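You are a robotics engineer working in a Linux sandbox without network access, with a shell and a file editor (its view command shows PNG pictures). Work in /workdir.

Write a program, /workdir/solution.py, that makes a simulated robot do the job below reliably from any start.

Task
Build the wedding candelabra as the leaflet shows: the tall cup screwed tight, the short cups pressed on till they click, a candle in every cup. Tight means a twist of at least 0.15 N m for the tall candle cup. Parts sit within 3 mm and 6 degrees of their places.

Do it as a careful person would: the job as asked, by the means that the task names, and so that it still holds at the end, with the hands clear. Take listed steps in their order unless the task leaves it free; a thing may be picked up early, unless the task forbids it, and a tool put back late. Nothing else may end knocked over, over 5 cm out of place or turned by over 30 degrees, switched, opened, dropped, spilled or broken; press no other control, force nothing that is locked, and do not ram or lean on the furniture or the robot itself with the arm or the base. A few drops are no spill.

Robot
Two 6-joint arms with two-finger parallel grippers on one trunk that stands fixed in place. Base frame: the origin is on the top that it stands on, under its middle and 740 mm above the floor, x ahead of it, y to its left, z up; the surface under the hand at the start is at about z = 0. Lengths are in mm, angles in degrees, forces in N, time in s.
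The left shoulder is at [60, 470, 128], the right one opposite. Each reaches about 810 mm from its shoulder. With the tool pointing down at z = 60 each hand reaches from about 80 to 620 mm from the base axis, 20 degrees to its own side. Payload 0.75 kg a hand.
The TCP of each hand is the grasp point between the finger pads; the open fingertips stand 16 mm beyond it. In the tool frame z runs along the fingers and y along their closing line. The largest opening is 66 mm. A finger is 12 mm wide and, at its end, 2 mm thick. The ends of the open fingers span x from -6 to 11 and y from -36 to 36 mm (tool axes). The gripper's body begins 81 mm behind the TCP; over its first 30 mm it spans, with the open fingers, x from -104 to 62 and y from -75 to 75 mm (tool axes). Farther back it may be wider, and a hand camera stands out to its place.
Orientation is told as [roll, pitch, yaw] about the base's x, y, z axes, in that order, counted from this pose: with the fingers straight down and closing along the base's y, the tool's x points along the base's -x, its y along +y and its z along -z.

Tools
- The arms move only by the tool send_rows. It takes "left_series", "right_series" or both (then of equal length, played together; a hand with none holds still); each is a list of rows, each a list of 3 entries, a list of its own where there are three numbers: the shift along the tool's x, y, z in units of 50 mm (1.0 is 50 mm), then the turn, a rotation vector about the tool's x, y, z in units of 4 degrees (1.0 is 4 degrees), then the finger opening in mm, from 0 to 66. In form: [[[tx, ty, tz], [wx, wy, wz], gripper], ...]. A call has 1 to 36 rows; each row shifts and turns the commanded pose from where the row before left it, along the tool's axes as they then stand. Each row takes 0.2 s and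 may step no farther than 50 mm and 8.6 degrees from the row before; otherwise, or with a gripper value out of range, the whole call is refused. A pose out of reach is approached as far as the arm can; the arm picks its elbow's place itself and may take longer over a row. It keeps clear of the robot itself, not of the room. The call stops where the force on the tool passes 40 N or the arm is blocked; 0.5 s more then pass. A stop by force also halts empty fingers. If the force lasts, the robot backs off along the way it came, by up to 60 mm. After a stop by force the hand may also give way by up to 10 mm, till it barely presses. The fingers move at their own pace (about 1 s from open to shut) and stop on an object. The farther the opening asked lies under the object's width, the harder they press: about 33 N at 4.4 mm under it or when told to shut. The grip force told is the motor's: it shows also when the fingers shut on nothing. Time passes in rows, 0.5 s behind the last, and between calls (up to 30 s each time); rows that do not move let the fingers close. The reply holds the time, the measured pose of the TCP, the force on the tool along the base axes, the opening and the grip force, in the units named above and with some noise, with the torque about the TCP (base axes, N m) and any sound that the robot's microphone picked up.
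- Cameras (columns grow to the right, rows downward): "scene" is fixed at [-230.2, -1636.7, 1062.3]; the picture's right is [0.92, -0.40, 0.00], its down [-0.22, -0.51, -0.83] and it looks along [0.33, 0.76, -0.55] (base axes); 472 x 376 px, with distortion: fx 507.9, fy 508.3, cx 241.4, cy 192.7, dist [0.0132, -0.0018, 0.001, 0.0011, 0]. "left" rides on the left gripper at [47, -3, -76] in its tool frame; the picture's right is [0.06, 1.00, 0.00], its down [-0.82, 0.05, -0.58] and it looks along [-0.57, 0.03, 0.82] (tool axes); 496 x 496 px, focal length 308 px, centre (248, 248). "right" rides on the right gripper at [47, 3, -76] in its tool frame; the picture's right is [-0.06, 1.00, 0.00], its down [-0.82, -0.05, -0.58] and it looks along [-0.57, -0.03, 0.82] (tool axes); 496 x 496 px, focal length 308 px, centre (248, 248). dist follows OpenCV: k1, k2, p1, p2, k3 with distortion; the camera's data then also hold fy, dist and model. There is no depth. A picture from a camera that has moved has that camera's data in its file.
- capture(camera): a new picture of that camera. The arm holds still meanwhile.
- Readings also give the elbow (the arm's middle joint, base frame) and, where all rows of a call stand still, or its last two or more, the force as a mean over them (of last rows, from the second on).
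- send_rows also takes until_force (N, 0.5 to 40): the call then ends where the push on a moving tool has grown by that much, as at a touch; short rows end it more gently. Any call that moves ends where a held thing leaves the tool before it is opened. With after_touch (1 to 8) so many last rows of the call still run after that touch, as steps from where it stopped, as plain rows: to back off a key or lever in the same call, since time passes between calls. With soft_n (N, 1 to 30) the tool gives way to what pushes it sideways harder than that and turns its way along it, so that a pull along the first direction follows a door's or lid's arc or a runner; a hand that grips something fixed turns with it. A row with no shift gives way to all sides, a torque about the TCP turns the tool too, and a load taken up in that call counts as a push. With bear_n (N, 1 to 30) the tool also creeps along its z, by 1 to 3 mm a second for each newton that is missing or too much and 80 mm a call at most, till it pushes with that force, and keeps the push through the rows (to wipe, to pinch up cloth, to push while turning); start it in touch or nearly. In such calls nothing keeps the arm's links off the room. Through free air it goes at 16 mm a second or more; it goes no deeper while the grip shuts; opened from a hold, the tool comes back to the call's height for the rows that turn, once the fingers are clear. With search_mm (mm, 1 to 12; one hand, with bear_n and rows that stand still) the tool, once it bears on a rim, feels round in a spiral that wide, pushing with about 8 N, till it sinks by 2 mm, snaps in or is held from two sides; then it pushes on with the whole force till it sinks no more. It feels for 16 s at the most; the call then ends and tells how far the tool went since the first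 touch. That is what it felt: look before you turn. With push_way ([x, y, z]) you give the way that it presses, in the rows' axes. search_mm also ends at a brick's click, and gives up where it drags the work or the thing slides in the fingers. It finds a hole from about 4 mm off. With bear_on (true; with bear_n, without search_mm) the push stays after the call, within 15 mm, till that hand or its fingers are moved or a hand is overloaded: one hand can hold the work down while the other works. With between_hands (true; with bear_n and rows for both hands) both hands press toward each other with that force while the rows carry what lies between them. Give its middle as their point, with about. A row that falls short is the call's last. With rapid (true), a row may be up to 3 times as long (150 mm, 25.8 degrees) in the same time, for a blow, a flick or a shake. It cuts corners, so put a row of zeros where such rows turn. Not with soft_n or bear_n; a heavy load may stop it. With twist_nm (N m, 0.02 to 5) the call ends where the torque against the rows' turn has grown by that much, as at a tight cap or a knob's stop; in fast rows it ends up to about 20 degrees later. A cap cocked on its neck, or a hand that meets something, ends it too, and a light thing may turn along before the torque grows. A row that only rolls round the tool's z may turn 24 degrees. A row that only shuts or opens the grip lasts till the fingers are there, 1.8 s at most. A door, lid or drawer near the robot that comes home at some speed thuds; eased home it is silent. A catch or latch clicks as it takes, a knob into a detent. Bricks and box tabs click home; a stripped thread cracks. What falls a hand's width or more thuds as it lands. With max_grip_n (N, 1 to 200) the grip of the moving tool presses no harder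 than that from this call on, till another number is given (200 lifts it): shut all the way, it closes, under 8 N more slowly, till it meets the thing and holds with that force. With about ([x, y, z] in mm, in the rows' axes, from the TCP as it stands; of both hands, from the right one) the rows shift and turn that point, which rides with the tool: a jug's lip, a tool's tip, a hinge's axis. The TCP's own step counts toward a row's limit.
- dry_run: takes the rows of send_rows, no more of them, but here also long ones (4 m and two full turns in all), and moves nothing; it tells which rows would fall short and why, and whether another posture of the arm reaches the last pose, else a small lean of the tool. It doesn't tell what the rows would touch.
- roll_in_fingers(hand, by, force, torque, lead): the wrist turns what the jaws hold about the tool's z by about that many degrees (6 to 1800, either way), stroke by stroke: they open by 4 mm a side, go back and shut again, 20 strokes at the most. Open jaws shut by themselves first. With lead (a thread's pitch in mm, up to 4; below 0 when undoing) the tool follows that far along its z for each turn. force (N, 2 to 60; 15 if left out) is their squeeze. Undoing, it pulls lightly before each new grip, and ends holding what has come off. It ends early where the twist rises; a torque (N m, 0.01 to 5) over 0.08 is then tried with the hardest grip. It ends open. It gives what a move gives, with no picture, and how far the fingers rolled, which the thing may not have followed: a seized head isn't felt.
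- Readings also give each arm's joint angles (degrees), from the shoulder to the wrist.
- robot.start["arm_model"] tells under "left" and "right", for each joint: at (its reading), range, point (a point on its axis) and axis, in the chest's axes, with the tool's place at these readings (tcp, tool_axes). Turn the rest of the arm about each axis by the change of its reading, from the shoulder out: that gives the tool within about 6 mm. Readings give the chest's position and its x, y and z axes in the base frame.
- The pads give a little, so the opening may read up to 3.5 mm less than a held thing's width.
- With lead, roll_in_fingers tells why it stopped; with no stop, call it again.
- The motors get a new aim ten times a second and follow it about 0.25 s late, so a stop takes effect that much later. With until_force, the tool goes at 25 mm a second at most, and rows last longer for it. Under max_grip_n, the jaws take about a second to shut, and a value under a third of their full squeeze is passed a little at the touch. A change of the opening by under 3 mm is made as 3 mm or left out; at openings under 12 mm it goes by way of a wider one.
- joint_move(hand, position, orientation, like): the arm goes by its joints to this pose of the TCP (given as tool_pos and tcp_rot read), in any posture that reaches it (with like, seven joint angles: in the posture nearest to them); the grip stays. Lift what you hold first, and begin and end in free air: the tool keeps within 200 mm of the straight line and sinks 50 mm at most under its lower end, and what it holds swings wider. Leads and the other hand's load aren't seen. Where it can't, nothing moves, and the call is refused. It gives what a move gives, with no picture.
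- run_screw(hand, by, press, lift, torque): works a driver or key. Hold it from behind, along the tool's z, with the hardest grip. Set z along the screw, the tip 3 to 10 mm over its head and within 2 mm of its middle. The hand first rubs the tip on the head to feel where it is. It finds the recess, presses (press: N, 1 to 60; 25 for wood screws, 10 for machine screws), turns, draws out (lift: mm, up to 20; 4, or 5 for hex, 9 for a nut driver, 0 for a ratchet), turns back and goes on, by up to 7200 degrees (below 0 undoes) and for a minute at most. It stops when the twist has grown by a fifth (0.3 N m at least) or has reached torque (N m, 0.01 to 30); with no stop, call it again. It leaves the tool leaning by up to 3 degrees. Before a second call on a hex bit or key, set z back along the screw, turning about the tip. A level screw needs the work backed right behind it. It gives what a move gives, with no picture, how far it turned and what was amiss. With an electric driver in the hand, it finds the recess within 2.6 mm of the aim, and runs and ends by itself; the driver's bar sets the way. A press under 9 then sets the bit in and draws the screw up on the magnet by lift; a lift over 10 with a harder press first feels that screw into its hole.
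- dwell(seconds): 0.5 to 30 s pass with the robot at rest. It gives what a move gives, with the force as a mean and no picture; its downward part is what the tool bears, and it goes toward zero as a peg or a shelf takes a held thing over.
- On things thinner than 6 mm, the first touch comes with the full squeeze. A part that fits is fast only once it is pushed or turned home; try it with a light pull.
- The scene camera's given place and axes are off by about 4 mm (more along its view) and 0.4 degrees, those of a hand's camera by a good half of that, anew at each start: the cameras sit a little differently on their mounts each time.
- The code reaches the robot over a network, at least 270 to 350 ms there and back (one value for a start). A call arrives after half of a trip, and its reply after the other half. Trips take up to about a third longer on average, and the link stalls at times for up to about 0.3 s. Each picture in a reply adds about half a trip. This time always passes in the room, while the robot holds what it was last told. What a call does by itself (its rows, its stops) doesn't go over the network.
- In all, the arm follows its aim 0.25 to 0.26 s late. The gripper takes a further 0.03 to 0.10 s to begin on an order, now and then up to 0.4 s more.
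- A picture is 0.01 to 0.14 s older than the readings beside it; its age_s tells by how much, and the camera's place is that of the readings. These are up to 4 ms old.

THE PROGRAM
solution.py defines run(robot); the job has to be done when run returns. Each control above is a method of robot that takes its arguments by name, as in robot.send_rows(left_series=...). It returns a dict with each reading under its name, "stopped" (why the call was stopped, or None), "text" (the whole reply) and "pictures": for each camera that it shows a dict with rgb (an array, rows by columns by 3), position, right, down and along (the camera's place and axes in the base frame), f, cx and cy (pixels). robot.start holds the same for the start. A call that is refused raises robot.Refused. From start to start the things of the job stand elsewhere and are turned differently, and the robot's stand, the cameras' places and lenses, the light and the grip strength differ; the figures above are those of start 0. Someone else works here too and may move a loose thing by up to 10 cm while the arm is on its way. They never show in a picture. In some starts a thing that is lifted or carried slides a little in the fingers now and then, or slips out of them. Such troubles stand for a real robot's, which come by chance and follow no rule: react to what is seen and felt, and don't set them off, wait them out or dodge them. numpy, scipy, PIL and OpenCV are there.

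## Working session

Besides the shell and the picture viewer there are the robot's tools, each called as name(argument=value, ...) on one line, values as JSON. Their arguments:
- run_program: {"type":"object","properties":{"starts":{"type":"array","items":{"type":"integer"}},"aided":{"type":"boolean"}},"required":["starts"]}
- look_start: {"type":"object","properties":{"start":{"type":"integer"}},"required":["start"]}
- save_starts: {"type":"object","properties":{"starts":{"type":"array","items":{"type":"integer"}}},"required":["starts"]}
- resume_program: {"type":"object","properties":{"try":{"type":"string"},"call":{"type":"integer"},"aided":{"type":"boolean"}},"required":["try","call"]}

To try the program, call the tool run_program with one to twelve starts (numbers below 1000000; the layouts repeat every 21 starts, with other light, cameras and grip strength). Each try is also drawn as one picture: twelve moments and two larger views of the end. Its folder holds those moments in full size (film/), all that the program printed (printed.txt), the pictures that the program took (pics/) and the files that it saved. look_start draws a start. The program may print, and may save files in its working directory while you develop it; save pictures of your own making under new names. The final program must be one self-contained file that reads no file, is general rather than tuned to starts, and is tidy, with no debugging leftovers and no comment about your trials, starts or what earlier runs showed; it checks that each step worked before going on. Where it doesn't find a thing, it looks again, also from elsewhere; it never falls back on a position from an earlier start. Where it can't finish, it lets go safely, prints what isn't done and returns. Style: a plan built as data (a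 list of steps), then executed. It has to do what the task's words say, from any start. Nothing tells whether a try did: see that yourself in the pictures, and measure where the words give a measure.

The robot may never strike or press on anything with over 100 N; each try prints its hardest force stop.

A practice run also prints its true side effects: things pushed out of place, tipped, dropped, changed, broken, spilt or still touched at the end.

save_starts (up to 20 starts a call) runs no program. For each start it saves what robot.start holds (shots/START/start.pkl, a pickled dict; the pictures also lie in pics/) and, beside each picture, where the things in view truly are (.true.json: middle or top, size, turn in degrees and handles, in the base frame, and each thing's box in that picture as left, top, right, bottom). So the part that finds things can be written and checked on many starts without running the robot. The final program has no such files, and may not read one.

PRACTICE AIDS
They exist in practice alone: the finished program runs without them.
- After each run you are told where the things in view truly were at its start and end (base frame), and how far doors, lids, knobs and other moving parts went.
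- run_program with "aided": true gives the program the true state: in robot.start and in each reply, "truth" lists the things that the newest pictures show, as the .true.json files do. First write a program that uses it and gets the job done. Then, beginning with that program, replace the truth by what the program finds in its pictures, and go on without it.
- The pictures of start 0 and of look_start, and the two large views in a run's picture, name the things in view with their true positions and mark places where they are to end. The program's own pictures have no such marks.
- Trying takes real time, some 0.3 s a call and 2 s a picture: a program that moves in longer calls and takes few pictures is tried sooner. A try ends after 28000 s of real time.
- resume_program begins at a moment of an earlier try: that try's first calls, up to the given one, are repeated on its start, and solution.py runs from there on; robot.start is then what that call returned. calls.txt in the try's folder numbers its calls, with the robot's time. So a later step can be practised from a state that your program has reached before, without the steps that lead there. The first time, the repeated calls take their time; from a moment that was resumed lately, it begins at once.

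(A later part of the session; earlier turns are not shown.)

View /workdir/view/ends.png

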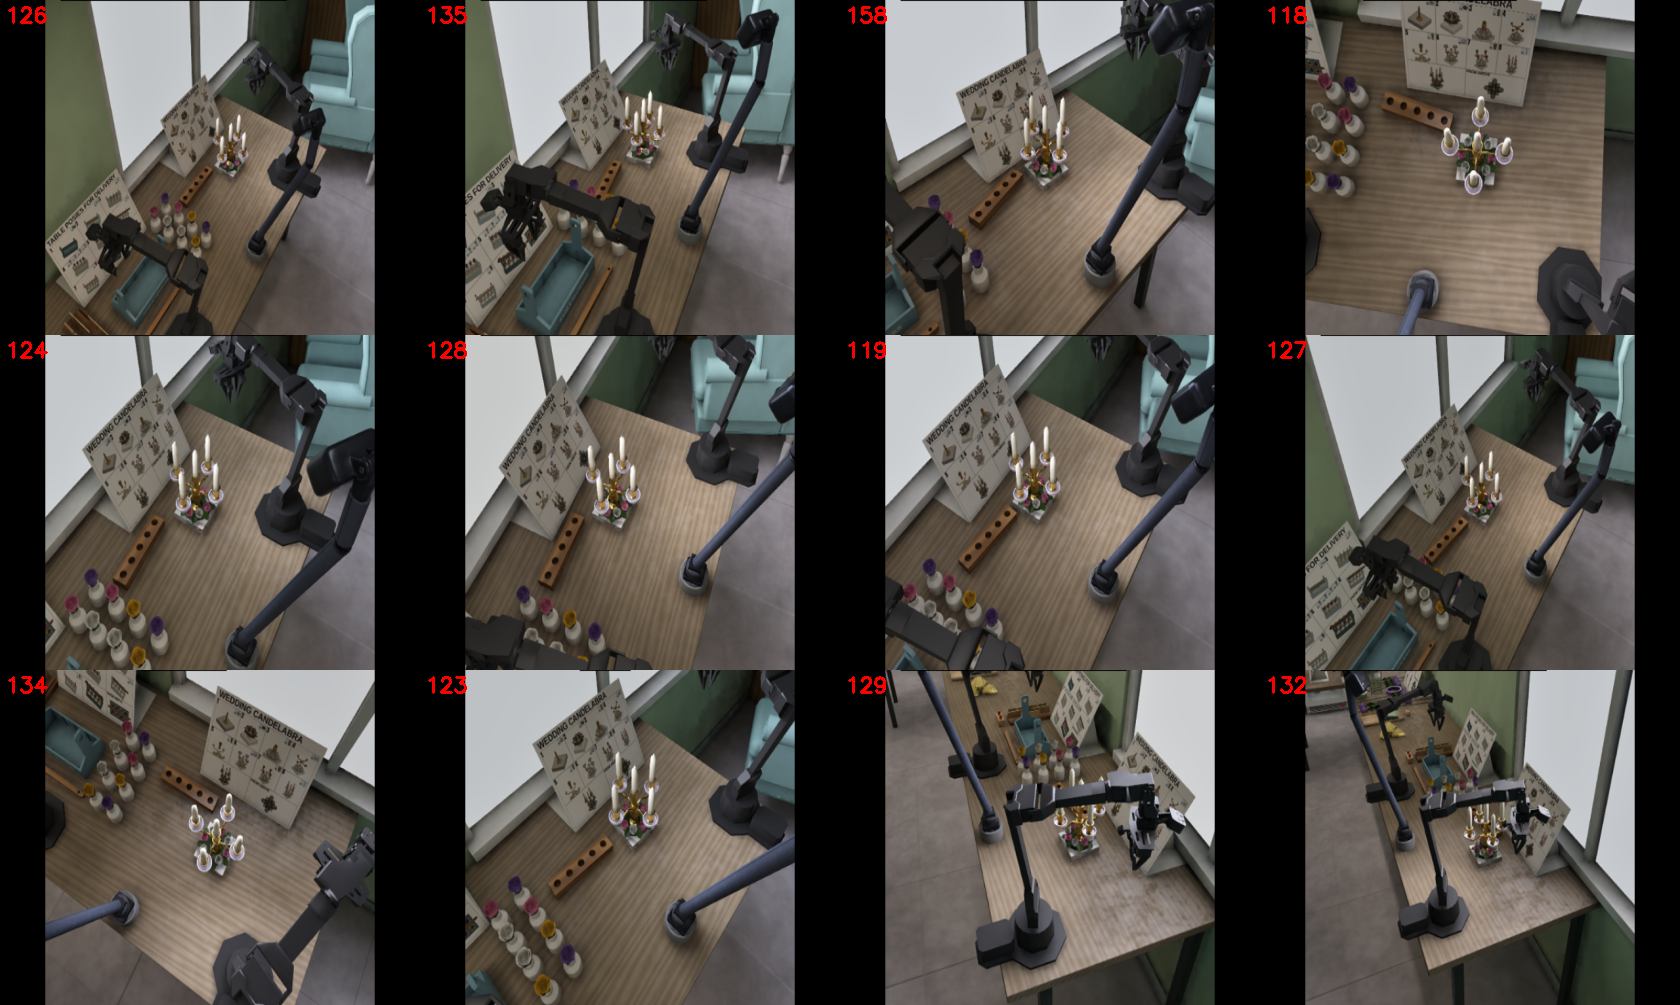

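run_program(starts=[130,131,133,136,117,120,121,122,125,147,148,156])

```text
start 130: the program ran to its end; ended at 2006 s after 1166 calls; force stops 0; side effects: none; picture: runs/046_start130/film.png
truly, at the start (base frame, mm): marble plinth middle [360.0, -130.0, 58.0], turned -90.0 degrees; rose ring middle [455.0, -315.0, 19.0], turned -90.0 degrees; candelabra column middle [397.0, -509.0, 28.0], turned -35.0 degrees; candelabra crosspiece middle [276.0, -319.0, 18.0], turned -33.0 degrees; drip dish middle [324.0, -1.0, 7.0], turned 52.0 degrees; drip dish middle [209.0, -90.0, 7.0], turned -21.0 degrees; drip dish middle [558.0, 169.0, 7.0], turned 0.0 degrees; drip dish middle [144.0, 127.0, 7.0], turned 85.0 degrees; dinner candle middle [431.0, -3.0, 63.0], turned -88.0 degrees; dinner candle middle [430.0, 47.0, 63.0], turned -88.0 degrees; dinner candle middle [428.0, 97.0, 63.0], turned -88.0 degrees; dinner candle middle [427.0, 147.0, 63.0], turned -88.0 degrees; dinner candle middle [425.0, 197.0, 63.0], turned -88.0 degrees; tall candle cup middle [193.0, -541.0, 30.0], turned 100.0 degrees; short candle cup middle [136.0, -29.0, 20.0], turned 95.0 degrees; short candle cup middle [474.0, -158.0, 20.0], turned -59.0 degrees
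truly, at the end (base frame, mm): marble plinth middle [361.0, -131.0, 58.0], turned -92.0 degrees; rose ring middle [361.0, -129.0, 43.0], turned -92.0 degrees; candelabra column middle [362.0, -131.0, 62.0], turned 12.0 degrees; candelabra crosspiece middle [361.0, -131.0, 108.0], turned -2.0 degrees; drip dish middle [359.0, -216.0, 118.0], turned 148.0 degrees; drip dish middle [364.0, -46.0, 118.0], turned 11.0 degrees; drip dish middle [277.0, -129.0, 118.0], turned -34.0 degrees; drip dish middle [446.0, -134.0, 118.0], turned 44.0 degrees; dinner candle middle [359.0, -216.0, 189.0], turned -121.0 degrees; dinner candle middle [363.0, -47.0, 189.0], turned -101.0 degrees; dinner candle middle [447.0, -134.0, 189.0], turned -138.0 degrees; dinner candle middle [361.0, -131.0, 198.0], turned -129.0 degrees; dinner candle middle [276.0, -129.0, 189.0], turned -157.0 degrees; tall candle cup middle [361.0, -131.0, 135.0], turned 123.0 degrees; short candle cup middle [446.0, -134.0, 136.0], turned 46.0 degrees; short candle cup middle [364.0, -46.0, 136.0], turned -14.0 degrees
far short cup: the short cup is not where it was

start 131: the program ran to its end; ended at 2126 s after 1273 calls; force stops 0; side effects: none; picture: runs/046_start131/film.png
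truly, at the start (base frame, mm): marble plinth middle [343.0, -123.0, 58.0], turned -86.0 degrees; rose ring middle [455.0, -315.0, 19.0], turned -90.0 degrees; candelabra column middle [285.0, -523.0, 28.0], turned -119.0 degrees; candelabra crosspiece middle [264.0, -318.0, 18.0], turned -40.0 degrees; drip dish middle [140.0, 128.0, 7.0], turned 138.0 degrees; drip dish middle [209.0, 1.0, 7.0], turned -85.0 degrees; drip dish middle [574.0, 180.0, 7.0], turned -55.0 degrees; drip dish middle [465.0, -91.0, 7.0], turned -30.0 degrees; dinner candle middle [442.0, 18.0, 63.0], turned -81.0 degrees; dinner candle middle [434.0, 67.0, 63.0], turned -81.0 degrees; dinner candle middle [426.0, 117.0, 63.0], turned -81.0 degrees; dinner candle middle [417.0, 166.0, 63.0], turned -81.0 degrees; dinner candle middle [409.0, 215.0, 63.0], turned -81.0 degrees; tall candle cup middle [352.0, -488.0, 30.0], turned -82.0 degrees; short candle cup middle [446.0, -163.0, 20.0], turned -169.0 degrees; short candle cup middle [238.0, -72.0, 20.0], turned 103.0 degrees
truly, at the end (base frame, mm): marble plinth middle [341.0, -122.0, 58.0], turned -87.0 degrees; rose ring middle [343.0, -121.0, 43.0], turned -87.0 degrees; candelabra column middle [342.0, -122.0, 62.0], turned -86.0 degrees; candelabra crosspiece middle [341.0, -122.0, 108.0], turned 3.0 degrees; drip dish middle [347.0, -207.0, 118.0], turned 111.0 degrees; drip dish middle [336.0, -38.0, 118.0], turned -104.0 degrees; drip dish middle [257.0, -127.0, 118.0], turned -68.0 degrees; drip dish middle [427.0, -117.0, 118.0], turned -33.0 degrees; dinner candle middle [426.0, -117.0, 189.0], turned -98.0 degrees; dinner candle middle [337.0, -38.0, 189.0], turned -84.0 degrees; dinner candle middle [257.0, -127.0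, 189.0], turned -108.0 degrees; dinner candle middle [346.0, -207.0, 189.0], turned -152.0 degrees; dinner candle middle [341.0, -122.0, 198.0], turned -144.0 degrees; tall candle cup middle [341.0, -122.0, 135.0], turned -64.0 degrees; short candle cup middle [337.0, -37.0, 136.0], turned -126.0 degrees; short candle cup middle [346.0, -207.0, 136.0], turned 142.0 degrees

start 133: the program ran to its end; ended at 1594 s after 1030 calls; force stops 0; side effects: none; picture: runs/046_start133/film.png
truly, at the start (base frame, mm): marble plinth middle [354.0, -316.0, 58.0], turned -93.0 degrees; rose ring middle [455.0, -515.0, 19.0], turned -90.0 degrees; candelabra column middle [175.0, -707.0, 28.0], turned -132.0 degrees; candelabra crosspiece middle [278.0, -538.0, 18.0], turned -64.0 degrees; drip dish middle [255.0, -171.0, 7.0], turned -10.0 degrees; drip dish middle [258.0, -24.0, 7.0], turned 98.0 degrees; drip dish middle [102.0, -201.0, 7.0], turned -68.0 degrees; drip dish middle [41.0, -109.0, 7.0], turned 171.0 degrees; dinner candle middle [468.0, -182.0, 63.0], turned -80.0 degrees; dinner candle middle [459.0, -132.0, 63.0], turned -80.0 degrees; dinner candle middle [450.0, -83.0, 63.0], turned -80.0 degrees; dinner candle middle [441.0, -34.0, 63.0], turned -80.0 degrees; dinner candle middle [433.0, 15.0, 63.0], turned -80.0 degrees; tall candle cup middle [521.0, -651.0, 30.0], turned -31.0 degrees; short candle cup middle [154.0, -349.0, 20.0], turned -20.0 degrees; short candle cup middle [227.0, -272.0, 20.0], turned 74.0 degrees
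truly, at the end (base frame, mm): marble plinth middle [354.0, -316.0, 58.0], turned -93.0 degrees; rose ring middle [355.0, -317.0, 43.0], turned -93.0 degrees; candelabra column middle [354.0, -316.0, 62.0], turned -46.0 degrees; candelabra crosspiece middle [353.0, -316.0, 108.0], turned -3.0 degrees; drip dish middle [349.0, -401.0, 118.0], turned -23.0 degrees; drip dish middle [438.0, -322.0, 118.0], turned 76.0 degrees; drip dish middle [359.0, -231.0, 118.0], turned -111.0 degrees; drip dish middle [268.0, -311.0, 118.0], turned 139.0 degrees; dinner candle middle [438.0, -320.0, 189.0], turned -124.0 degrees; dinner candle middle [359.0, -231.0, 189.0], turned -94.0 degrees; dinner candle middle [354.0, -316.0, 198.0], turned -104.0 degrees; dinner candle middle [349.0, -401.0, 189.0], turned -124.0 degrees; dinner candle middle [268.0, -311.0, 189.0], turned -94.0 degrees; tall candle cup middle [354.0, -316.0, 135.0], turned -8.0 degrees; short candle cup middle [348.0, -401.0, 136.0], turned -74.0 degrees; short candle cup middle [358.0, -231.0, 136.0], turned 61.0 degrees

start 136: the program ran to its end; ended at 1903 s after 1230 calls; force stops 0; side effects: none; picture: runs/046_start136/film.png
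truly, at the start (base frame, mm): marble plinth middle [353.0, -136.0, 58.0], turned -90.0 degrees; rose ring middle [431.0, -338.0, 19.0], turned 179.0 degrees; candelabra column middle [497.0, -457.0, 28.0], turned -82.0 degrees; candelabra crosspiece middle [229.0, -359.0, 18.0], turned 3.0 degrees; drip dish middle [227.0, -69.0, 7.0], turned 71.0 degrees; drip dish middle [129.0, 183.0, 7.0], turned 168.0 degrees; drip dish middle [148.0, 57.0, 7.0], turned -113.0 degrees; drip dish middle [242.0, 100.0, 7.0], turned 80.0 degrees; dinner candle middle [486.0, -5.0, 63.0], turned -84.0 degrees; dinner candle middle [481.0, 45.0, 63.0], turned -84.0 degrees; dinner candle middle [476.0, 95.0, 63.0], turned -84.0 degrees; dinner candle middle [470.0, 145.0, 63.0], turned -84.0 degrees; dinner candle middle [465.0, 194.0, 63.0], turned -84.0 degrees; tall candle cup middle [269.0, -527.0, 30.0], turned -14.0 degrees; short candle cup middle [202.0, -180.0, 20.0], turned 109.0 degrees; short candle cup middle [472.0, -133.0, 20.0], turned 101.0 degrees
truly, at the end (base frame, mm): marble plinth middle [354.0, -137.0, 58.0], turned -91.0 degrees; rose ring middle [355.0, -137.0, 43.0], turned 178.0 degrees; candelabra column middle [354.0, -137.0, 62.0], turned -75.0 degrees; candelabra crosspiece middle [354.0, -138.0, 108.0], turned -1.0 degrees; drip dish middle [269.0, -136.0, 118.0], turned 121.0 degrees; drip dish middle [353.0, -222.0, 118.0], turned 136.0 degrees; drip dish middle [354.0, -53.0, 118.0], turned -144.0 degrees; drip dish middle [439.0, -138.0, 118.0], turned 50.0 degrees; dinner candle middle [439.0, -139.0, 189.0], turned -95.0 degrees; dinner candle middle [354.0, -53.0, 189.0], turned -77.0 degrees; dinner candle middle [268.0, -136.0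, 189.0], turned -125.0 degrees; dinner candle middle [353.0, -223.0, 189.0], turned -151.0 degrees; dinner candle middle [354.0, -137.0, 198.0], turned -135.0 degrees; tall candle cup middle [354.0, -137.0, 135.0], turned 32.0 degrees; short candle cup middle [269.0, -137.0, 136.0], turned 129.0 degrees; short candle cup middle [355.0, -53.0, 136.0], turned 111.0 degrees
column: the column is not where it was
middle candle: the hand does not get down to the candle

start 117: the program ran to its end; ended at 1859 s after 1200 calls; force stops 0; side effects: none; picture: runs/046_start117/film.png
truly, at the start (base frame, mm): marble plinth middle [334.0, -128.0, 58.0], turned -92.0 degrees; rose ring middle [455.0, -315.0, 19.0], turned -90.0 degrees; candelabra column middle [309.0, -503.0, 28.0], turned 49.0 degrees; candelabra crosspiece middle [273.0, -319.0, 18.0], turned -47.0 degrees; drip dish middle [264.0, 105.0, 7.0], turned -21.0 degrees; drip dish middle [131.0, -7.0, 7.0], turned 145.0 degrees; drip dish middle [552.0, 168.0, 7.0], turned 33.0 degrees; drip dish middle [292.0, 217.0, 7.0], turned 39.0 degrees; dinner candle middle [445.0, -5.0, 63.0], turned -90.0 degrees; dinner candle middle [445.0, 45.0, 63.0], turned -90.0 degrees; dinner candle middle [445.0, 95.0, 63.0], turned -90.0 degrees; dinner candle middle [445.0, 145.0, 63.0], turned -90.0 degrees; dinner candle middle [445.0, 195.0, 63.0], turned -90.0 degrees; tall candle cup middle [496.0, -448.0, 30.0], turned -114.0 degrees; short candle cup middle [218.0, -35.0, 20.0], turned -113.0 degrees; short candle cup middle [302.0, 18.0, 20.0], turned 93.0 degrees
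truly, at the end (base frame, mm): marble plinth middle [337.0, -129.0, 58.0], turned -93.0 degrees; rose ring middle [337.0, -127.0, 43.0], turned -94.0 degrees; candelabra column middle [337.0, -129.0, 62.0], turned 166.0 degrees; candelabra crosspiece middle [337.0, -129.0, 108.0], turned -3.0 degrees; drip dish middle [333.0, -213.0, 118.0], turned -44.0 degrees; drip dish middle [342.0, -44.0, 118.0], turned 111.0 degrees; drip dish middle [252.0, -125.0, 118.0], turned 57.0 degrees; drip dish middle [422.0, -133.0, 118.0], turned -14.0 degrees; dinner candle middle [422.0, -133.0, 189.0], turned -94.0 degrees; dinner candle middle [342.0, -44.0, 189.0], turned -104.0 degrees; dinner candle middle [337.0, -129.0, 198.0], turned -114.0 degrees; dinner candle middle [333.0, -214.0, 189.0], turned -123.0 degrees; dinner candle middle [252.0, -125.0, 189.0], turned -174.0 degrees; tall candle cup middle [337.0, -129.0, 135.0], turned -147.0 degrees; short candle cup middle [252.0, -124.0, 136.0], turned -115.0 degrees; short candle cup middle [342.0, -44.0, 136.0], turned 97.0 degrees
rose ring: the rose ring is not where it was

start 120: the program ran to its end; ended at 1979 s after 1245 calls; force stops 0; side effects: none; picture: runs/046_start120/film.png
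truly, at the start (base frame, mm): marble plinth middle [353.0, -116.0, 58.0], turned -88.0 degrees; rose ring middle [455.0, -315.0, 19.0], turned -90.0 degrees; candelabra column middle [440.0, -437.0, 28.0], turned 9.0 degrees; candelabra crosspiece middle [266.0, -325.0, 18.0], turned -43.0 degrees; drip dish middle [199.0, 142.0, 7.0], turned -140.0 degrees; drip dish middle [159.0, -3.0, 7.0], turned 28.0 degrees; drip dish middle [178.0, -102.0, 7.0], turned -6.0 degrees; drip dish middle [554.0, 162.0, 7.0], turned 103.0 degrees; dinner candle middle [445.0, -5.0, 63.0], turned -90.0 degrees; dinner candle middle [445.0, 45.0, 63.0], turned -90.0 degrees; dinner candle middle [445.0, 95.0, 63.0], turned -90.0 degrees; dinner candle middle [445.0, 145.0, 63.0], turned -90.0 degrees; dinner candle middle [445.0, 195.0, 63.0], turned -90.0 degrees; tall candle cup middle [379.0, -501.0, 30.0], turned 114.0 degrees; short candle cup middle [292.0, 34.0, 20.0], turned 80.0 degrees; short candle cup middle [477.0, -176.0, 20.0], turned 136.0 degrees
truly, at the end (base frame, mm): marble plinth middle [354.0, -116.0, 58.0], turned -89.0 degrees; rose ring middle [354.0, -115.0, 43.0], turned -90.0 degrees; candelabra column middle [354.0, -116.0, 62.0], turned 73.0 degrees; candelabra crosspiece middle [353.0, -116.0, 108.0], turned 1.0 degrees; drip dish middle [356.0, -201.0, 118.0], turned -169.0 degrees; drip dish middle [439.0, -114.0, 118.0], turned -9.0 degrees; drip dish middle [351.0, -31.0, 118.0], turned -17.0 degrees; drip dish middle [268.0, -119.0, 118.0], turned 135.0 degrees; dinner candle middle [269.0, -118.0, 189.0], turned -98.0 degrees; dinner candle middle [353.0, -116.0, 198.0], turned -98.0 degrees; dinner candle middle [355.0, -201.0, 189.0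], turned -78.0 degrees; dinner candle middle [351.0, -31.0, 189.0], turned -109.0 degrees; dinner candle middle [438.0, -114.0, 189.0], turned -139.0 degrees; tall candle cup middle [354.0, -116.0, 135.0], turned 151.0 degrees; short candle cup middle [355.0, -201.0, 136.0], turned 112.0 degrees; short candle cup middle [438.0, -114.0, 136.0], turned 149.0 degrees

start 121: the program ran to its end; ended at 1985 s after 1180 calls; force stops 0; side effects: none; picture: runs/046_start121/film.png
truly, at the start (base frame, mm): marble plinth middle [349.0, -121.0, 58.0], turned -86.0 degrees; rose ring middle [455.0, -315.0, 19.0], turned -90.0 degrees; candelabra column middle [467.0, -529.0, 28.0], turned 106.0 degrees; candelabra crosspiece middle [263.0, -304.0, 18.0], turned -20.0 degrees; drip dish middle [158.0, -77.0, 7.0], turned -119.0 degrees; drip dish middle [139.0, 222.0, 7.0], turned -110.0 degrees; drip dish middle [581.0, 176.0, 7.0], turned -66.0 degrees; drip dish middle [252.0, 50.0, 7.0], turned 118.0 degrees; dinner candle middle [418.0, 22.0, 63.0], turned -68.0 degrees; dinner candle middle [400.0, 68.0, 63.0], turned -68.0 degrees; dinner candle middle [382.0, 115.0, 63.0], turned -68.0 degrees; dinner candle middle [363.0, 161.0, 63.0], turned -68.0 degrees; dinner candle middle [345.0, 208.0, 63.0], turned -68.0 degrees; tall candle cup middle [258.0, -497.0, 30.0], turned 45.0 degrees; short candle cup middle [232.0, -139.0, 20.0], turned 40.0 degrees; short candle cup middle [484.0, -134.0, 20.0], turned -115.0 degrees
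truly, at the end (base frame, mm): marble plinth middle [348.0, -123.0, 58.0], turned -87.0 degrees; rose ring middle [350.0, -123.0, 43.0], turned -88.0 degrees; candelabra column middle [349.0, -123.0, 62.0], turned -172.0 degrees; candelabra crosspiece middle [349.0, -123.0, 108.0], turned 3.0 degrees; drip dish middle [343.0, -38.0, 118.0], turned -145.0 degrees; drip dish middle [355.0, -208.0, 118.0], turned -137.0 degrees; drip dish middle [264.0, -128.0, 118.0], turned -86.0 degrees; drip dish middle [434.0, -118.0, 118.0], turned 90.0 degrees; dinner candle middle [264.0, -128.0, 189.0], turned -94.0 degrees; dinner candle middle [354.0, -208.0, 189.0], turned -136.0 degrees; dinner candle middle [348.0, -123.0, 198.0], turned -126.0 degrees; dinner candle middle [344.0, -37.0, 189.0], turned -86.0 degrees; dinner candle middle [434.0, -117.0, 189.0], turned -154.0 degrees; tall candle cup middle [348.0, -123.0, 135.0], turned 86.0 degrees; short candle cup middle [264.0, -128.0, 136.0], turned 56.0 degrees; short candle cup middle [344.0, -38.0, 136.0], turned -100.0 degrees
column: the column is not where it was

start 122: the program ran to its end; ended at 3214 s after 1831 calls; force stops 0; side effects: none; picture: runs/046_start122/film.png
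truly, at the start (base frame, mm): marble plinth middle [378.0, -120.0, 58.0], turned -87.0 degrees; rose ring middle [445.0, -312.0, 19.0], turned -91.0 degrees; candelabra column middle [191.0, -476.0, 28.0], turned 98.0 degrees; candelabra crosspiece middle [235.0, -310.0, 18.0], turned -71.0 degrees; drip dish middle [239.0, 64.0, 7.0], turned -91.0 degrees; drip dish middle [56.0, 152.0, 7.0], turned 116.0 degrees; drip dish middle [317.0, 4.0, 7.0], turned 156.0 degrees; drip dish middle [336.0, 104.0, 7.0], turned 102.0 degrees; dinner candle middle [428.0, 45.0, 63.0], turned -86.0 degrees; dinner candle middle [424.0, 95.0, 63.0], turned -86.0 degrees; dinner candle middle [420.0, 145.0, 63.0], turned -86.0 degrees; dinner candle middle [417.0, 195.0, 63.0], turned -86.0 degrees; tall candle cup middle [325.0, -518.0, 30.0], turned -113.0 degrees; short candle cup middle [131.0, 4.0, 20.0], turned 78.0 degrees; short candle cup middle [254.0, -82.0, 20.0], turned 127.0 degrees; short candle cup middle [166.0, 92.0, 20.0], turned -132.0 degrees
truly, at the end (base frame, mm): marble plinth middle [377.0, -122.0, 58.0], turned -87.0 degrees; rose ring middle [378.0, -122.0, 43.0], turned -87.0 degrees; candelabra column middle [377.0, -123.0, 62.0], turned 180.0 degrees; candelabra crosspiece middle [377.0, -122.0, 108.0], turned -87.0 degrees; drip dish middle [462.0, -118.0, 118.0], turned -149.0 degrees; drip dish middle [381.0, -207.0, 118.0], turned 60.0 degrees; drip dish middle [292.0, -126.0, 118.0], turned -127.0 degrees; drip dish middle [372.0, -37.0, 118.0], turned 95.0 degrees; dinner candle middle [432.0, -4.0, 63.0], turned -86.0 degrees; dinner candle middle [381.0, -208.0, 189.0], turned -124.0 degrees; dinner candle middle [377.0, -123.0,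 198.0], turned -147.0 degrees; dinner candle middle [372.0, -38.0, 189.0], turned -102.0 degrees; dinner candle middle [462.0, -118.0, 189.0], turned -163.0 degrees; tall candle cup middle [377.0, -122.0, 135.0], turned -72.0 degrees; short candle cup middle [292.0, -126.0, 136.0], turned 52.0 degrees; short candle cup middle [462.0, -118.0, 136.0], turned 111.0 degrees
right candle: no candle is to be seen
right candle: no candle is to be seen
near candle: no hand can bring a candle to its place
near candle: no hand can bring a candle to its place
near candle: no hand can bring a candle to its place
near candle: no hand can bring a candle to its place
near candle: no hand can bring a candle to its place
near candle: no hand can bring a candle to its place
near candle: no hand can bring a candle to its place
Giving up: the near candle cannot be put in its place. Not done: near candle.

start 125: the program ran to its end; ended at 2088 s after 1313 calls; force stops 0; side effects: none; picture: runs/046_start125/film.png
truly, at the start (base frame, mm): marble plinth middle [360.0, -130.0, 58.0], turned -90.0 degrees; rose ring middle [455.0, -315.0, 19.0], turned -90.0 degrees; candelabra column middle [433.0, -469.0, 28.0], turned -123.0 degrees; candelabra crosspiece middle [260.0, -324.0, 18.0], turned -64.0 degrees; drip dish middle [143.0, -30.0, 7.0], turned -114.0 degrees; drip dish middle [245.0, -33.0, 7.0], turned 89.0 degrees; drip dish middle [601.0, 159.0, 7.0], turned 23.0 degrees; drip dish middle [329.0, 170.0, 7.0], turned 109.0 degrees; dinner candle middle [445.0, -5.0, 63.0], turned -90.0 degrees; dinner candle middle [445.0, 45.0, 63.0], turned -90.0 degrees; dinner candle middle [445.0, 95.0, 63.0], turned -90.0 degrees; dinner candle middle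 [445.0, 145.0, 63.0], turned -90.0 degrees; tall candle cup middle [289.0, -529.0, 30.0], turned 78.0 degrees; short candle cup middle [230.0, -131.0, 20.0], turned 123.0 degrees; short candle cup middle [313.0, 13.0, 20.0], turned 28.0 degrees; short candle cup middle [112.0, -148.0, 20.0], turned 122.0 degrees
truly, at the end (base frame, mm): marble plinth middle [361.0, -128.0, 58.0], turned -91.0 degrees; rose ring middle [363.0, -127.0, 43.0], turned -92.0 degrees; candelabra column middle [362.0, -127.0, 62.0], turned -98.0 degrees; candelabra crosspiece middle [362.0, -127.0, 108.0], turned -91.0 degrees; drip dish middle [447.0, -128.0, 118.0], turned -155.0 degrees; drip dish middle [363.0, -41.0, 118.0], turned 128.0 degrees; drip dish middle [277.0, -127.0, 118.0], turned -26.0 degrees; drip dish middle [361.0, -212.0, 118.0], turned 89.0 degrees; dinner candle middle [277.0, -125.0, 189.0], turned -98.0 degrees; dinner candle middle [360.0, -212.0, 189.0], turned -156.0 degrees; dinner candle middle [361.0, -128.0, 198.0], turned -160.0 degrees; dinner candle middle [363.0, -42.0, 189.0], turned -111.0 degrees; dinner candle middle [447.0, -128.0, 189.0], turned -177.0 degrees; tall candle cup middle [361.0, -128.0, 135.0], turned 117.0 degrees; short candle cup middle [447.0, -128.0, 136.0], turned 103.0 degrees; short candle cup middle [277.0, -126.0, 136.0], turned 77.0 degrees
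crosspiece: the crosspiece sticks 4 mm above its place
near drip dish: the drip dish is not where it was

start 147: the program ran to its end; ended at 1661 s after 1071 calls; force stops 0; side effects: none; picture: runs/046_start147/film.png
truly, at the start (base frame, mm): marble plinth middle [360.0, -330.0, 58.0], turned -90.0 degrees; rose ring middle [455.0, -515.0, 19.0], turned -90.0 degrees; candelabra column middle [385.0, -714.0, 28.0], turned -175.0 degrees; candelabra crosspiece middle [266.0, -525.0, 18.0], turned -42.0 degrees; drip dish middle [326.0, -215.0, 7.0], turned -122.0 degrees; drip dish middle [236.0, -40.0, 7.0], turned 98.0 degrees; drip dish middle [335.0, -96.0, 7.0], turned -129.0 degrees; drip dish middle [187.0, -331.0, 7.0], turned 112.0 degrees; dinner candle middle [445.0, -205.0, 63.0], turned -90.0 degrees; dinner candle middle [445.0, -155.0, 63.0], turned -90.0 degrees; dinner candle middle [445.0, -105.0, 63.0], turned -90.0 degrees; dinner candle middle [445.0, -55.0, 63.0], turned -90.0 degrees; dinner candle middle [445.0, -5.0, 63.0], turned -90.0 degrees; tall candle cup middle [72.0, -632.0, 30.0], turned 158.0 degrees; short candle cup middle [136.0, -176.0, 20.0], turned -161.0 degrees; short candle cup middle [482.0, -268.0, 20.0], turned -6.0 degrees
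truly, at the end (base frame, mm): marble plinth middle [359.0, -330.0, 58.0], turned -90.0 degrees; rose ring middle [361.0, -330.0, 43.0], turned -90.0 degrees; candelabra column middle [360.0, -330.0, 62.0], turned -126.0 degrees; candelabra crosspiece middle [360.0, -330.0, 108.0], turned 0.0 degrees; drip dish middle [444.0, -330.0, 118.0], turned -153.0 degrees; drip dish middle [275.0, -330.0, 118.0], turned 78.0 degrees; drip dish middle [360.0, -415.0, 118.0], turned -129.0 degrees; drip dish middle [360.0, -245.0, 118.0], turned 102.0 degrees; dinner candle middle [274.0, -331.0, 189.0], turned -179.0 degrees; dinner candle middle [360.0, -415.0, 189.0], turned -159.0 degrees; dinner candle middle [359.0, -330.0, 198.0], turned -139.0 degrees; dinner candle middle [445.0, -330.0, 189.0], turned -150.0 degrees; dinner candle middle [359.0, -245.0, 189.0], turned -104.0 degrees; tall candle cup middle [359.0, -330.0, 135.0], turned -119.0 degrees; short candle cup middle [359.0, -245.0, 136.0], turned 151.0 degrees; short candle cup middle [275.0, -331.0, 136.0], turned -41.0 degrees

start 148: the program ran to its end; ended at 2061 s after 1310 calls; force stops 0; side effects: none; picture: runs/046_start148/film.png
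truly, at the start (base frame, mm): marble plinth middle [368.0, -121.0, 58.0], turned -86.0 degrees; rose ring middle [455.0, -315.0, 19.0], turned -90.0 degrees; candelabra column middle [280.0, -503.0, 28.0], turned 173.0 degrees; candelabra crosspiece middle [264.0, -326.0, 18.0], turned -52.0 degrees; drip dish middle [227.0, 62.0, 7.0], turned -94.0 degrees; drip dish middle [108.0, 58.0, 7.0], turned -57.0 degrees; drip dish middle [579.0, 132.0, 7.0], turned -54.0 degrees; drip dish middle [270.0, 145.0, 7.0], turned 107.0 degrees; dinner candle middle [408.0, 5.0, 63.0], turned -97.0 degrees; dinner candle middle [414.0, 55.0, 63.0], turned -97.0 degrees; dinner candle middle [420.0, 104.0, 63.0], turned -97.0 degrees; dinner candle middle [426.0, 154.0, 63.0], turned -97.0 degrees; dinner candle middle [432.0, 204.0, 63.0], turned -97.0 degrees; tall candle cup middle [488.0, -128.0, 30.0], turned 10.0 degrees; short candle cup middle [327.0, 0.0, 20.0], turned -76.0 degrees; short candle cup middle [260.0, -94.0, 20.0], turned 63.0 degrees
truly, at the end (base frame, mm): marble plinth middle [369.0, -122.0, 58.0], turned -87.0 degrees; rose ring middle [371.0, -121.0, 43.0], turned -87.0 degrees; candelabra column middle [370.0, -122.0, 62.0], turned -107.0 degrees; candelabra crosspiece middle [370.0, -121.0, 108.0], turned 3.0 degrees; drip dish middle [455.0, -116.0, 118.0], turned -122.0 degrees; drip dish middle [365.0, -36.0, 118.0], turned -113.0 degrees; drip dish middle [285.0, -127.0, 118.0], turned -31.0 degrees; drip dish middle [375.0, -206.0, 118.0], turned 92.0 degrees; dinner candle middle [285.0, -126.0, 189.0], turned -45.0 degrees; dinner candle middle [375.0, -207.0, 189.0], turned -148.0 degrees; dinner candle middle [365.0, -37.0, 189.0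], turned -114.0 degrees; dinner candle middle [455.0, -117.0, 189.0], turned -114.0 degrees; dinner candle middle [370.0, -122.0, 198.0], turned -169.0 degrees; tall candle cup middle [369.0, -122.0, 135.0], turned -13.0 degrees; short candle cup middle [455.0, -117.0, 136.0], turned -98.0 degrees; short candle cup middle [365.0, -37.0, 136.0], turned 106.0 degrees

start 156: the program ran to its end; ended at 1671 s after 1077 calls; force stops 0; side effects: none; picture: runs/046_start156/film.png
truly, at the start (base frame, mm): marble plinth middle [355.0, -319.0, 58.0], turned -87.0 degrees; rose ring middle [455.0, -515.0, 19.0], turned -90.0 degrees; candelabra column middle [253.0, -725.0, 28.0], turned 42.0 degrees; candelabra crosspiece middle [252.0, -533.0, 18.0], turned -58.0 degrees; drip dish middle [63.0, -176.0, 7.0], turned 172.0 degrees; drip dish middle [146.0, 6.0, 7.0], turned 144.0 degrees; drip dish middle [169.0, -325.0, 7.0], turned 42.0 degrees; drip dish middle [543.0, -8.0, 7.0], turned 165.0 degrees; dinner candle middle [439.0, -166.0, 63.0], turned -83.0 degrees; dinner candle middle [433.0, -117.0, 63.0], turned -83.0 degrees; dinner candle middle [427.0, -67.0, 63.0], turned -83.0 degrees; dinner candle middle [421.0, -17.0, 63.0], turned -83.0 degrees; dinner candle middle [414.0, 32.0, 63.0], turned -83.0 degrees; tall candle cup middle [500.0, -634.0, 30.0], turned -113.0 degrees; short candle cup middle [465.0, -269.0, 20.0], turned -158.0 degrees; short candle cup middle [234.0, -203.0, 20.0], turned 129.0 degrees
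truly, at the end (base frame, mm): marble plinth middle [355.0, -320.0, 58.0], turned -88.0 degrees; rose ring middle [357.0, -319.0, 43.0], turned -87.0 degrees; candelabra column middle [356.0, -320.0, 62.0], turned 114.0 degrees; candelabra crosspiece middle [355.0, -319.0, 108.0], turned 2.0 degrees; drip dish middle [351.0, -234.0, 118.0], turned 123.0 degrees; drip dish middle [440.0, -316.0, 118.0], turned 96.0 degrees; drip dish middle [359.0, -405.0, 118.0], turned 42.0 degrees; drip dish middle [271.0, -323.0, 118.0], turned 159.0 degrees; dinner candle middle [439.0, -315.0, 189.0], turned -131.0 degrees; dinner candle middle [351.0, -234.0, 189.0], turned -91.0 degrees; dinner candle middle [355.0, -320.0, 198.0], turned -102.0 degrees; dinner candle middle [359.0, -405.0, 189.0], turned -120.0 degrees; dinner candle middle [270.0, -323.0, 189.0], turned -101.0 degrees; tall candle cup middle [355.0, -320.0, 135.0], turned -93.0 degrees; short candle cup middle [440.0, -316.0, 136.0], turned -164.0 degrees; short candle cup middle [359.0, -404.0, 136.0], turned 83.0 degrees
```

View /workdir/runs/046_start122/film.png

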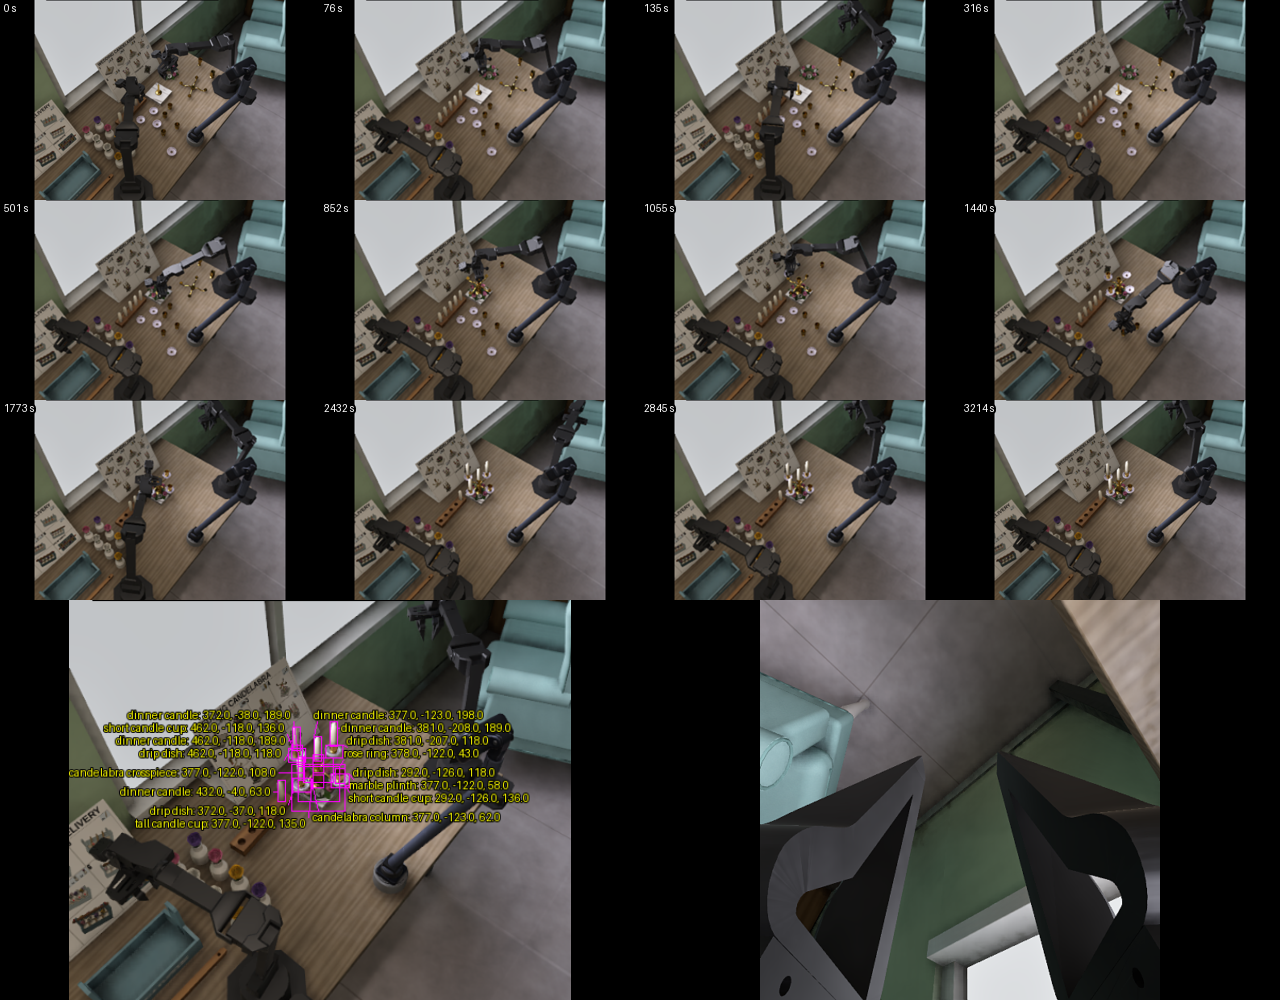

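```bash
cd /workdir && cat dev/load.py && ls runs/046_start122/pics | wc -l && ls runs/046_start122/pics | head -12 && sed -n '/^class Mosaic/,/^# ------.*the arms/p' solution.py && sed -n '/^def fit_loose/,/^class Mosaic/p' solution.py
```

```text
import sys,pickle,glob,numpy as np
src='\n\n'.join(open(f).read() for f in sorted(glob.glob('/workdir/src/*.py')))+open('/workdir/dev/tail_dev.py').read()
exec(compile(src,'sol','exec'),globals())
say=lambda *a:None
class R: start={}
def load(run,name):
    return restore(R,pickle.load(open(f'/workdir/runs/{run}/state_{name}.pkl','rb')))
def why(b,thing,tilts=None,sides=('right',)):
    sh=thing.shape
    for side in sides:
      a=b.arms[side]
      for (g,c) in grips_on(thing,tilts or TILTS[sh]):
        P=thing.pose@spins_of(sh)@g;ok=a.reaches(P)&a.reaches(shift(z=lift_for(sh))@P);f=a.clears_foot(P)
        rm=b.room(a,P,opening_for(sh),b.standing(thing));cl=b.clutter;b.clutter=None;r2=b.room(a,P,opening_for(sh),b.standing(thing));b.clutter=cl
        sp=np.degrees(a.joints_for(P)[:,5])
        _print(side,'tilt %.0f'%polar(side,P[0])[4],' '.join('%.0f:%s%.0f/%.0f'%(sp[i],'' if f[i] else 'F',rm[i],r2[i]) for i in np.argsort(sp) if ok[i] and abs(sp[i])<115))
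def plot(b,name):
    H=(b.clutter.distances<0).sum(2)*5;im=cv2.applyColorMap(np.uint8(np.clip(H,0,255)),cv2.COLORMAP_JET);im[H==0]=40
    im=cv2.resize(im,None,fx=4,fy=4,interpolation=cv2.INTER_NEAREST);px=lambda x,y:(int((y+900)*.8),int((x+250)*.8))
    for s in b.spots: cv2.circle(im,px(*s),1,(0,160,0),-1)
    for t in b.things:
        for x,y,r,h in t.bulk: cv2.circle(im,px(x,y),int(r*.8),(255,255,255),1)
    for x,y,r,h in ROBOT_BULK: cv2.circle(im,px(x,y),int(r*.8),(0,0,255),1)
    cv2.imwrite(name,im[140:,60:1080][::-1,::-1])
import json
from PIL import Image
def view_of(b,path,gap=66):
    p=json.load(open(path[:-4]+'.json'));p['rgb']=np.array(Image.open(path).convert('RGB'));side='left' if 'left' in path else 'right';a=b.arms[side]
    p=dict(p,position=p.get('position',p.get('pos')));a.reply={side+'_finger_gap':gap};return View(a,p)
def pic_of(run,n):
    C=[int(l.split()[0]) for l in open(f'/workdir/runs/{run}/calls.txt') if 'capture' in l]
    P=sorted((f for f in glob.glob(f'/workdir/runs/{run}/pics/*.png') if '/000_' not in f),key=lambda f:int(f.split('/')[-1].split('_')[0]))
    return P[C.index(n)]
def views_of(b,run,lo,hi,gap=66):
    C=[int(l.split()[0]) for l in open(f'/workdir/runs/{run}/calls.txt') if 'capture' in l]
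    P=sorted((f for f in glob.glob(f'/workdir/runs/{run}/pics/*.png') if '/000_' not in f),key=lambda f:int(f.split('/')[-1].split('_')[0]))
    return [view_of(b,p,gap) for c,p in zip(C,P) if lo<=c<=hi]
1006
000_left.json
000_left.png
000_right.json
000_right.png
000_scene.json
000_scene.png
008_right.json
008_right.png
011_right.json
011_right.png
013_right.json
013_right.png
class Mosaic:
    """The colours that several views show over a stretch of the table, at any height."""
    CELL = 3.0

    def __init__(self, views, low, high):
        self.views, self.layers = views, {}
        self.grid = np.stack(np.meshgrid(*(np.arange(a, b, self.CELL) for a, b in zip(low, high)), indexing="ij"), -1)

    def layer(self, colour, z):
        if (colour, z) not in self.layers:
            points = np.dstack([self.grid, np.full(self.grid.shape[:2], z)])
            total, count = np.zeros((2,) + points.shape[:2], np.float32)
            for view in self.views:
                pixels = view.project(points)
                weight = view.shows(pixels) * ramp(-norm(points - view.camera[:3, 3]), -750, -350)
                total += weight * likeness(colour, view.sample(pixels))
                count += weight
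            self.layers[colour, z] = total / (count + 0.05)
        return self.layers[colour, z]

    def spot(self, shape, most, base=0.0, least=0.3):
        """The likeliest poses of a part that stands at the height base, going by its colours."""
        yaws = np.arange(0, shape.period or 1, 4.0)
        scores = np.zeros((len(yaws),) + self.grid.shape[:2], np.float32)
        for score, yaw in zip(scores, yaws):
            for colour, points, weight in shape.marks:
                layer = self.layer(colour, base + points[0, 2])
                for x, y, _ in apply(turn("z", yaw), points) / self.CELL:
                    move = np.float32([[1, 0, -y], [0, 1, -x]])
                    score += weight / len(points) * cv2.warpAffine(layer, move, layer.shape[::-1])
        score = cv2.GaussianBlur(scores.max(0), (0, 0), 1.0)
        peaks = np.argwhere((score == ndimage.maximum_filter(score, 9)) & (score > least))
        peaks = sorted(peaks, key=lambda peak: -score[tuple(peak)])[:most]
        return [(shift(*self.grid[i, j], base) @ turn("z", yaws[scores[:, i, j].argmax()]), float(score[i, j]))
                for i, j in peaks]

    def guesses(self, shape, lying):
        """Poses at which a loose part may stand, or lie."""
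        bases, least = ((RACK_FLOOR, 0), 0.15) if shape is CANDLE else ((0,), 0.55)
        if lying:
            return [pose for pose, _ in self.spot(shape.toppled, 8, 0, least)]
        return [pose for base in bases for pose, _ in self.spot(shape, 20, base, least)]


def stereo_points(first, second):
    """Points on textured surfaces nearby, from two views taken side by side: the sure ones, and the likely ones."""
    def halved(image):
        return cv2.resize(np.float32(image), None, fx=0.5, fy=0.5, interpolation=cv2.INTER_AREA)

    def mean(image):
        return cv2.blur(image, (7, 7))

    def covariance(a, b):
        return (mean(a * b) - mean(a) * mean(b)).mean(2)

    def points_where(good):
        labels = np.where(good, index + 9, 0).astype(np.int16)
        cv2.filterSpeckles(labels, 0, 25, 2)
        rows, columns = np.nonzero(labels)
        rays = np.c_[columns, rows, np.ones(len(rows))] @ inv(lens).T
        points = rays / nearness[index[rows, columns], None]
        return apply(first.camera, points[(points[:, 2] > 130) & (points[:, 2] < 600)])

    a, b, b_clear = halved(first.image), halved(second.image), halved(second.clear)
    lens = np.array([[first.focal / 2, 0, first.centre[0] / 2], [0, first.focal / 2, first.centre[1] / 2], [0, 0, 1]])
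    step = inv(second.camera) @ first.camera
    spread_a = covariance(a, a) + 2
    nearness = np.linspace(1 / 1500, 1 / 100, 110)
    match = np.zeros((len(nearness),) + b_clear.shape, np.float32)
    for layer, near in zip(match, nearness):
        plane = lens @ (step[:3, :3] + np.outer(step[:3, 3], [0, 0, near])) @ inv(lens)
        warped, clear = (cv2.warpPerspective(image, plane, layer.shape, flags=cv2.INTER_LINEAR | cv2.WARP_INVERSE_MAP)
                         for image in (b, b_clear))
        layer[:] = covariance(a, warped) * (mean(clear) > 0.99) / np.sqrt(spread_a * (covariance(warped, warped) + 2))
    best, index = match.max(0), match.argmax(0)
    rival = np.where(abs(np.arange(len(nearness))[:, None, None] - index) > 3, match, -1).max(0)
    distinct = (best - rival > 0.11) & (mean(halved(first.clear)) > 0.99)
    return points_where(distinct & (best > 0.94)), points_where(distinct & (best > 0.75))


# ---------------------------------------------------------------- the arms
def fit_loose(thing, views, others=()):
    """Fits a part that stands or lies on the table."""
    shape = thing.shape
    if thing.lies:
        return fit(shape, thing.pose, views, (2, 4, 5, 7, 5, 0), others, pivot=shift(z=shape.height / 2))
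    return fit(shape, thing.pose, views, (4, 4, 0, 0, 0, 3 * bool(shape.period)), others)


def best_of(fits):
    return max(fits, key=lambda result: result[1])


def nearest_views(views, shape, pose, most=6):
    ends = apply(pose, [[0, 0, 0], [0, 0, shape.height]])
    shown = [view for view in views if view.shows(view.project(ends)).all()]
    return sorted(shown, key=lambda view: norm(view.camera[:3, 3] - ends[0]))[:most]


def identify(shape, guess, lying, views, others):
    """The part of this shape, or of one of its colour, that best fits the views near a pose; and how well it does.

    A part that lies has more ways to fit by chance, and so counts for less.
    """
    views, found = nearest_views(views, shape, guess), []
    for kind in BRASS if shape in BRASS else [shape]:
        yaws, slides = ((0, 180), (-20, 0, 20)) if kind is CANDLE else (range(0, 360, 30), (0,))
        fallen = (guess @ turn("z", yaw) @ shift(slide) @ kind.on_side(prop)
                  for yaw, slide, prop in product(yaws, slides, (0, 20, -20)))
        pose, quality = best_of(fit_loose(Thing(kind, start), views) for start in (fallen if lying else [guess]))
        if lying:
            pose, quality = fit_loose(Thing(kind, pose), views, others)
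        found.append((Thing(kind, pose), quality - 0.1 * lying))
    return best_of(found)


class Mosaic:
```

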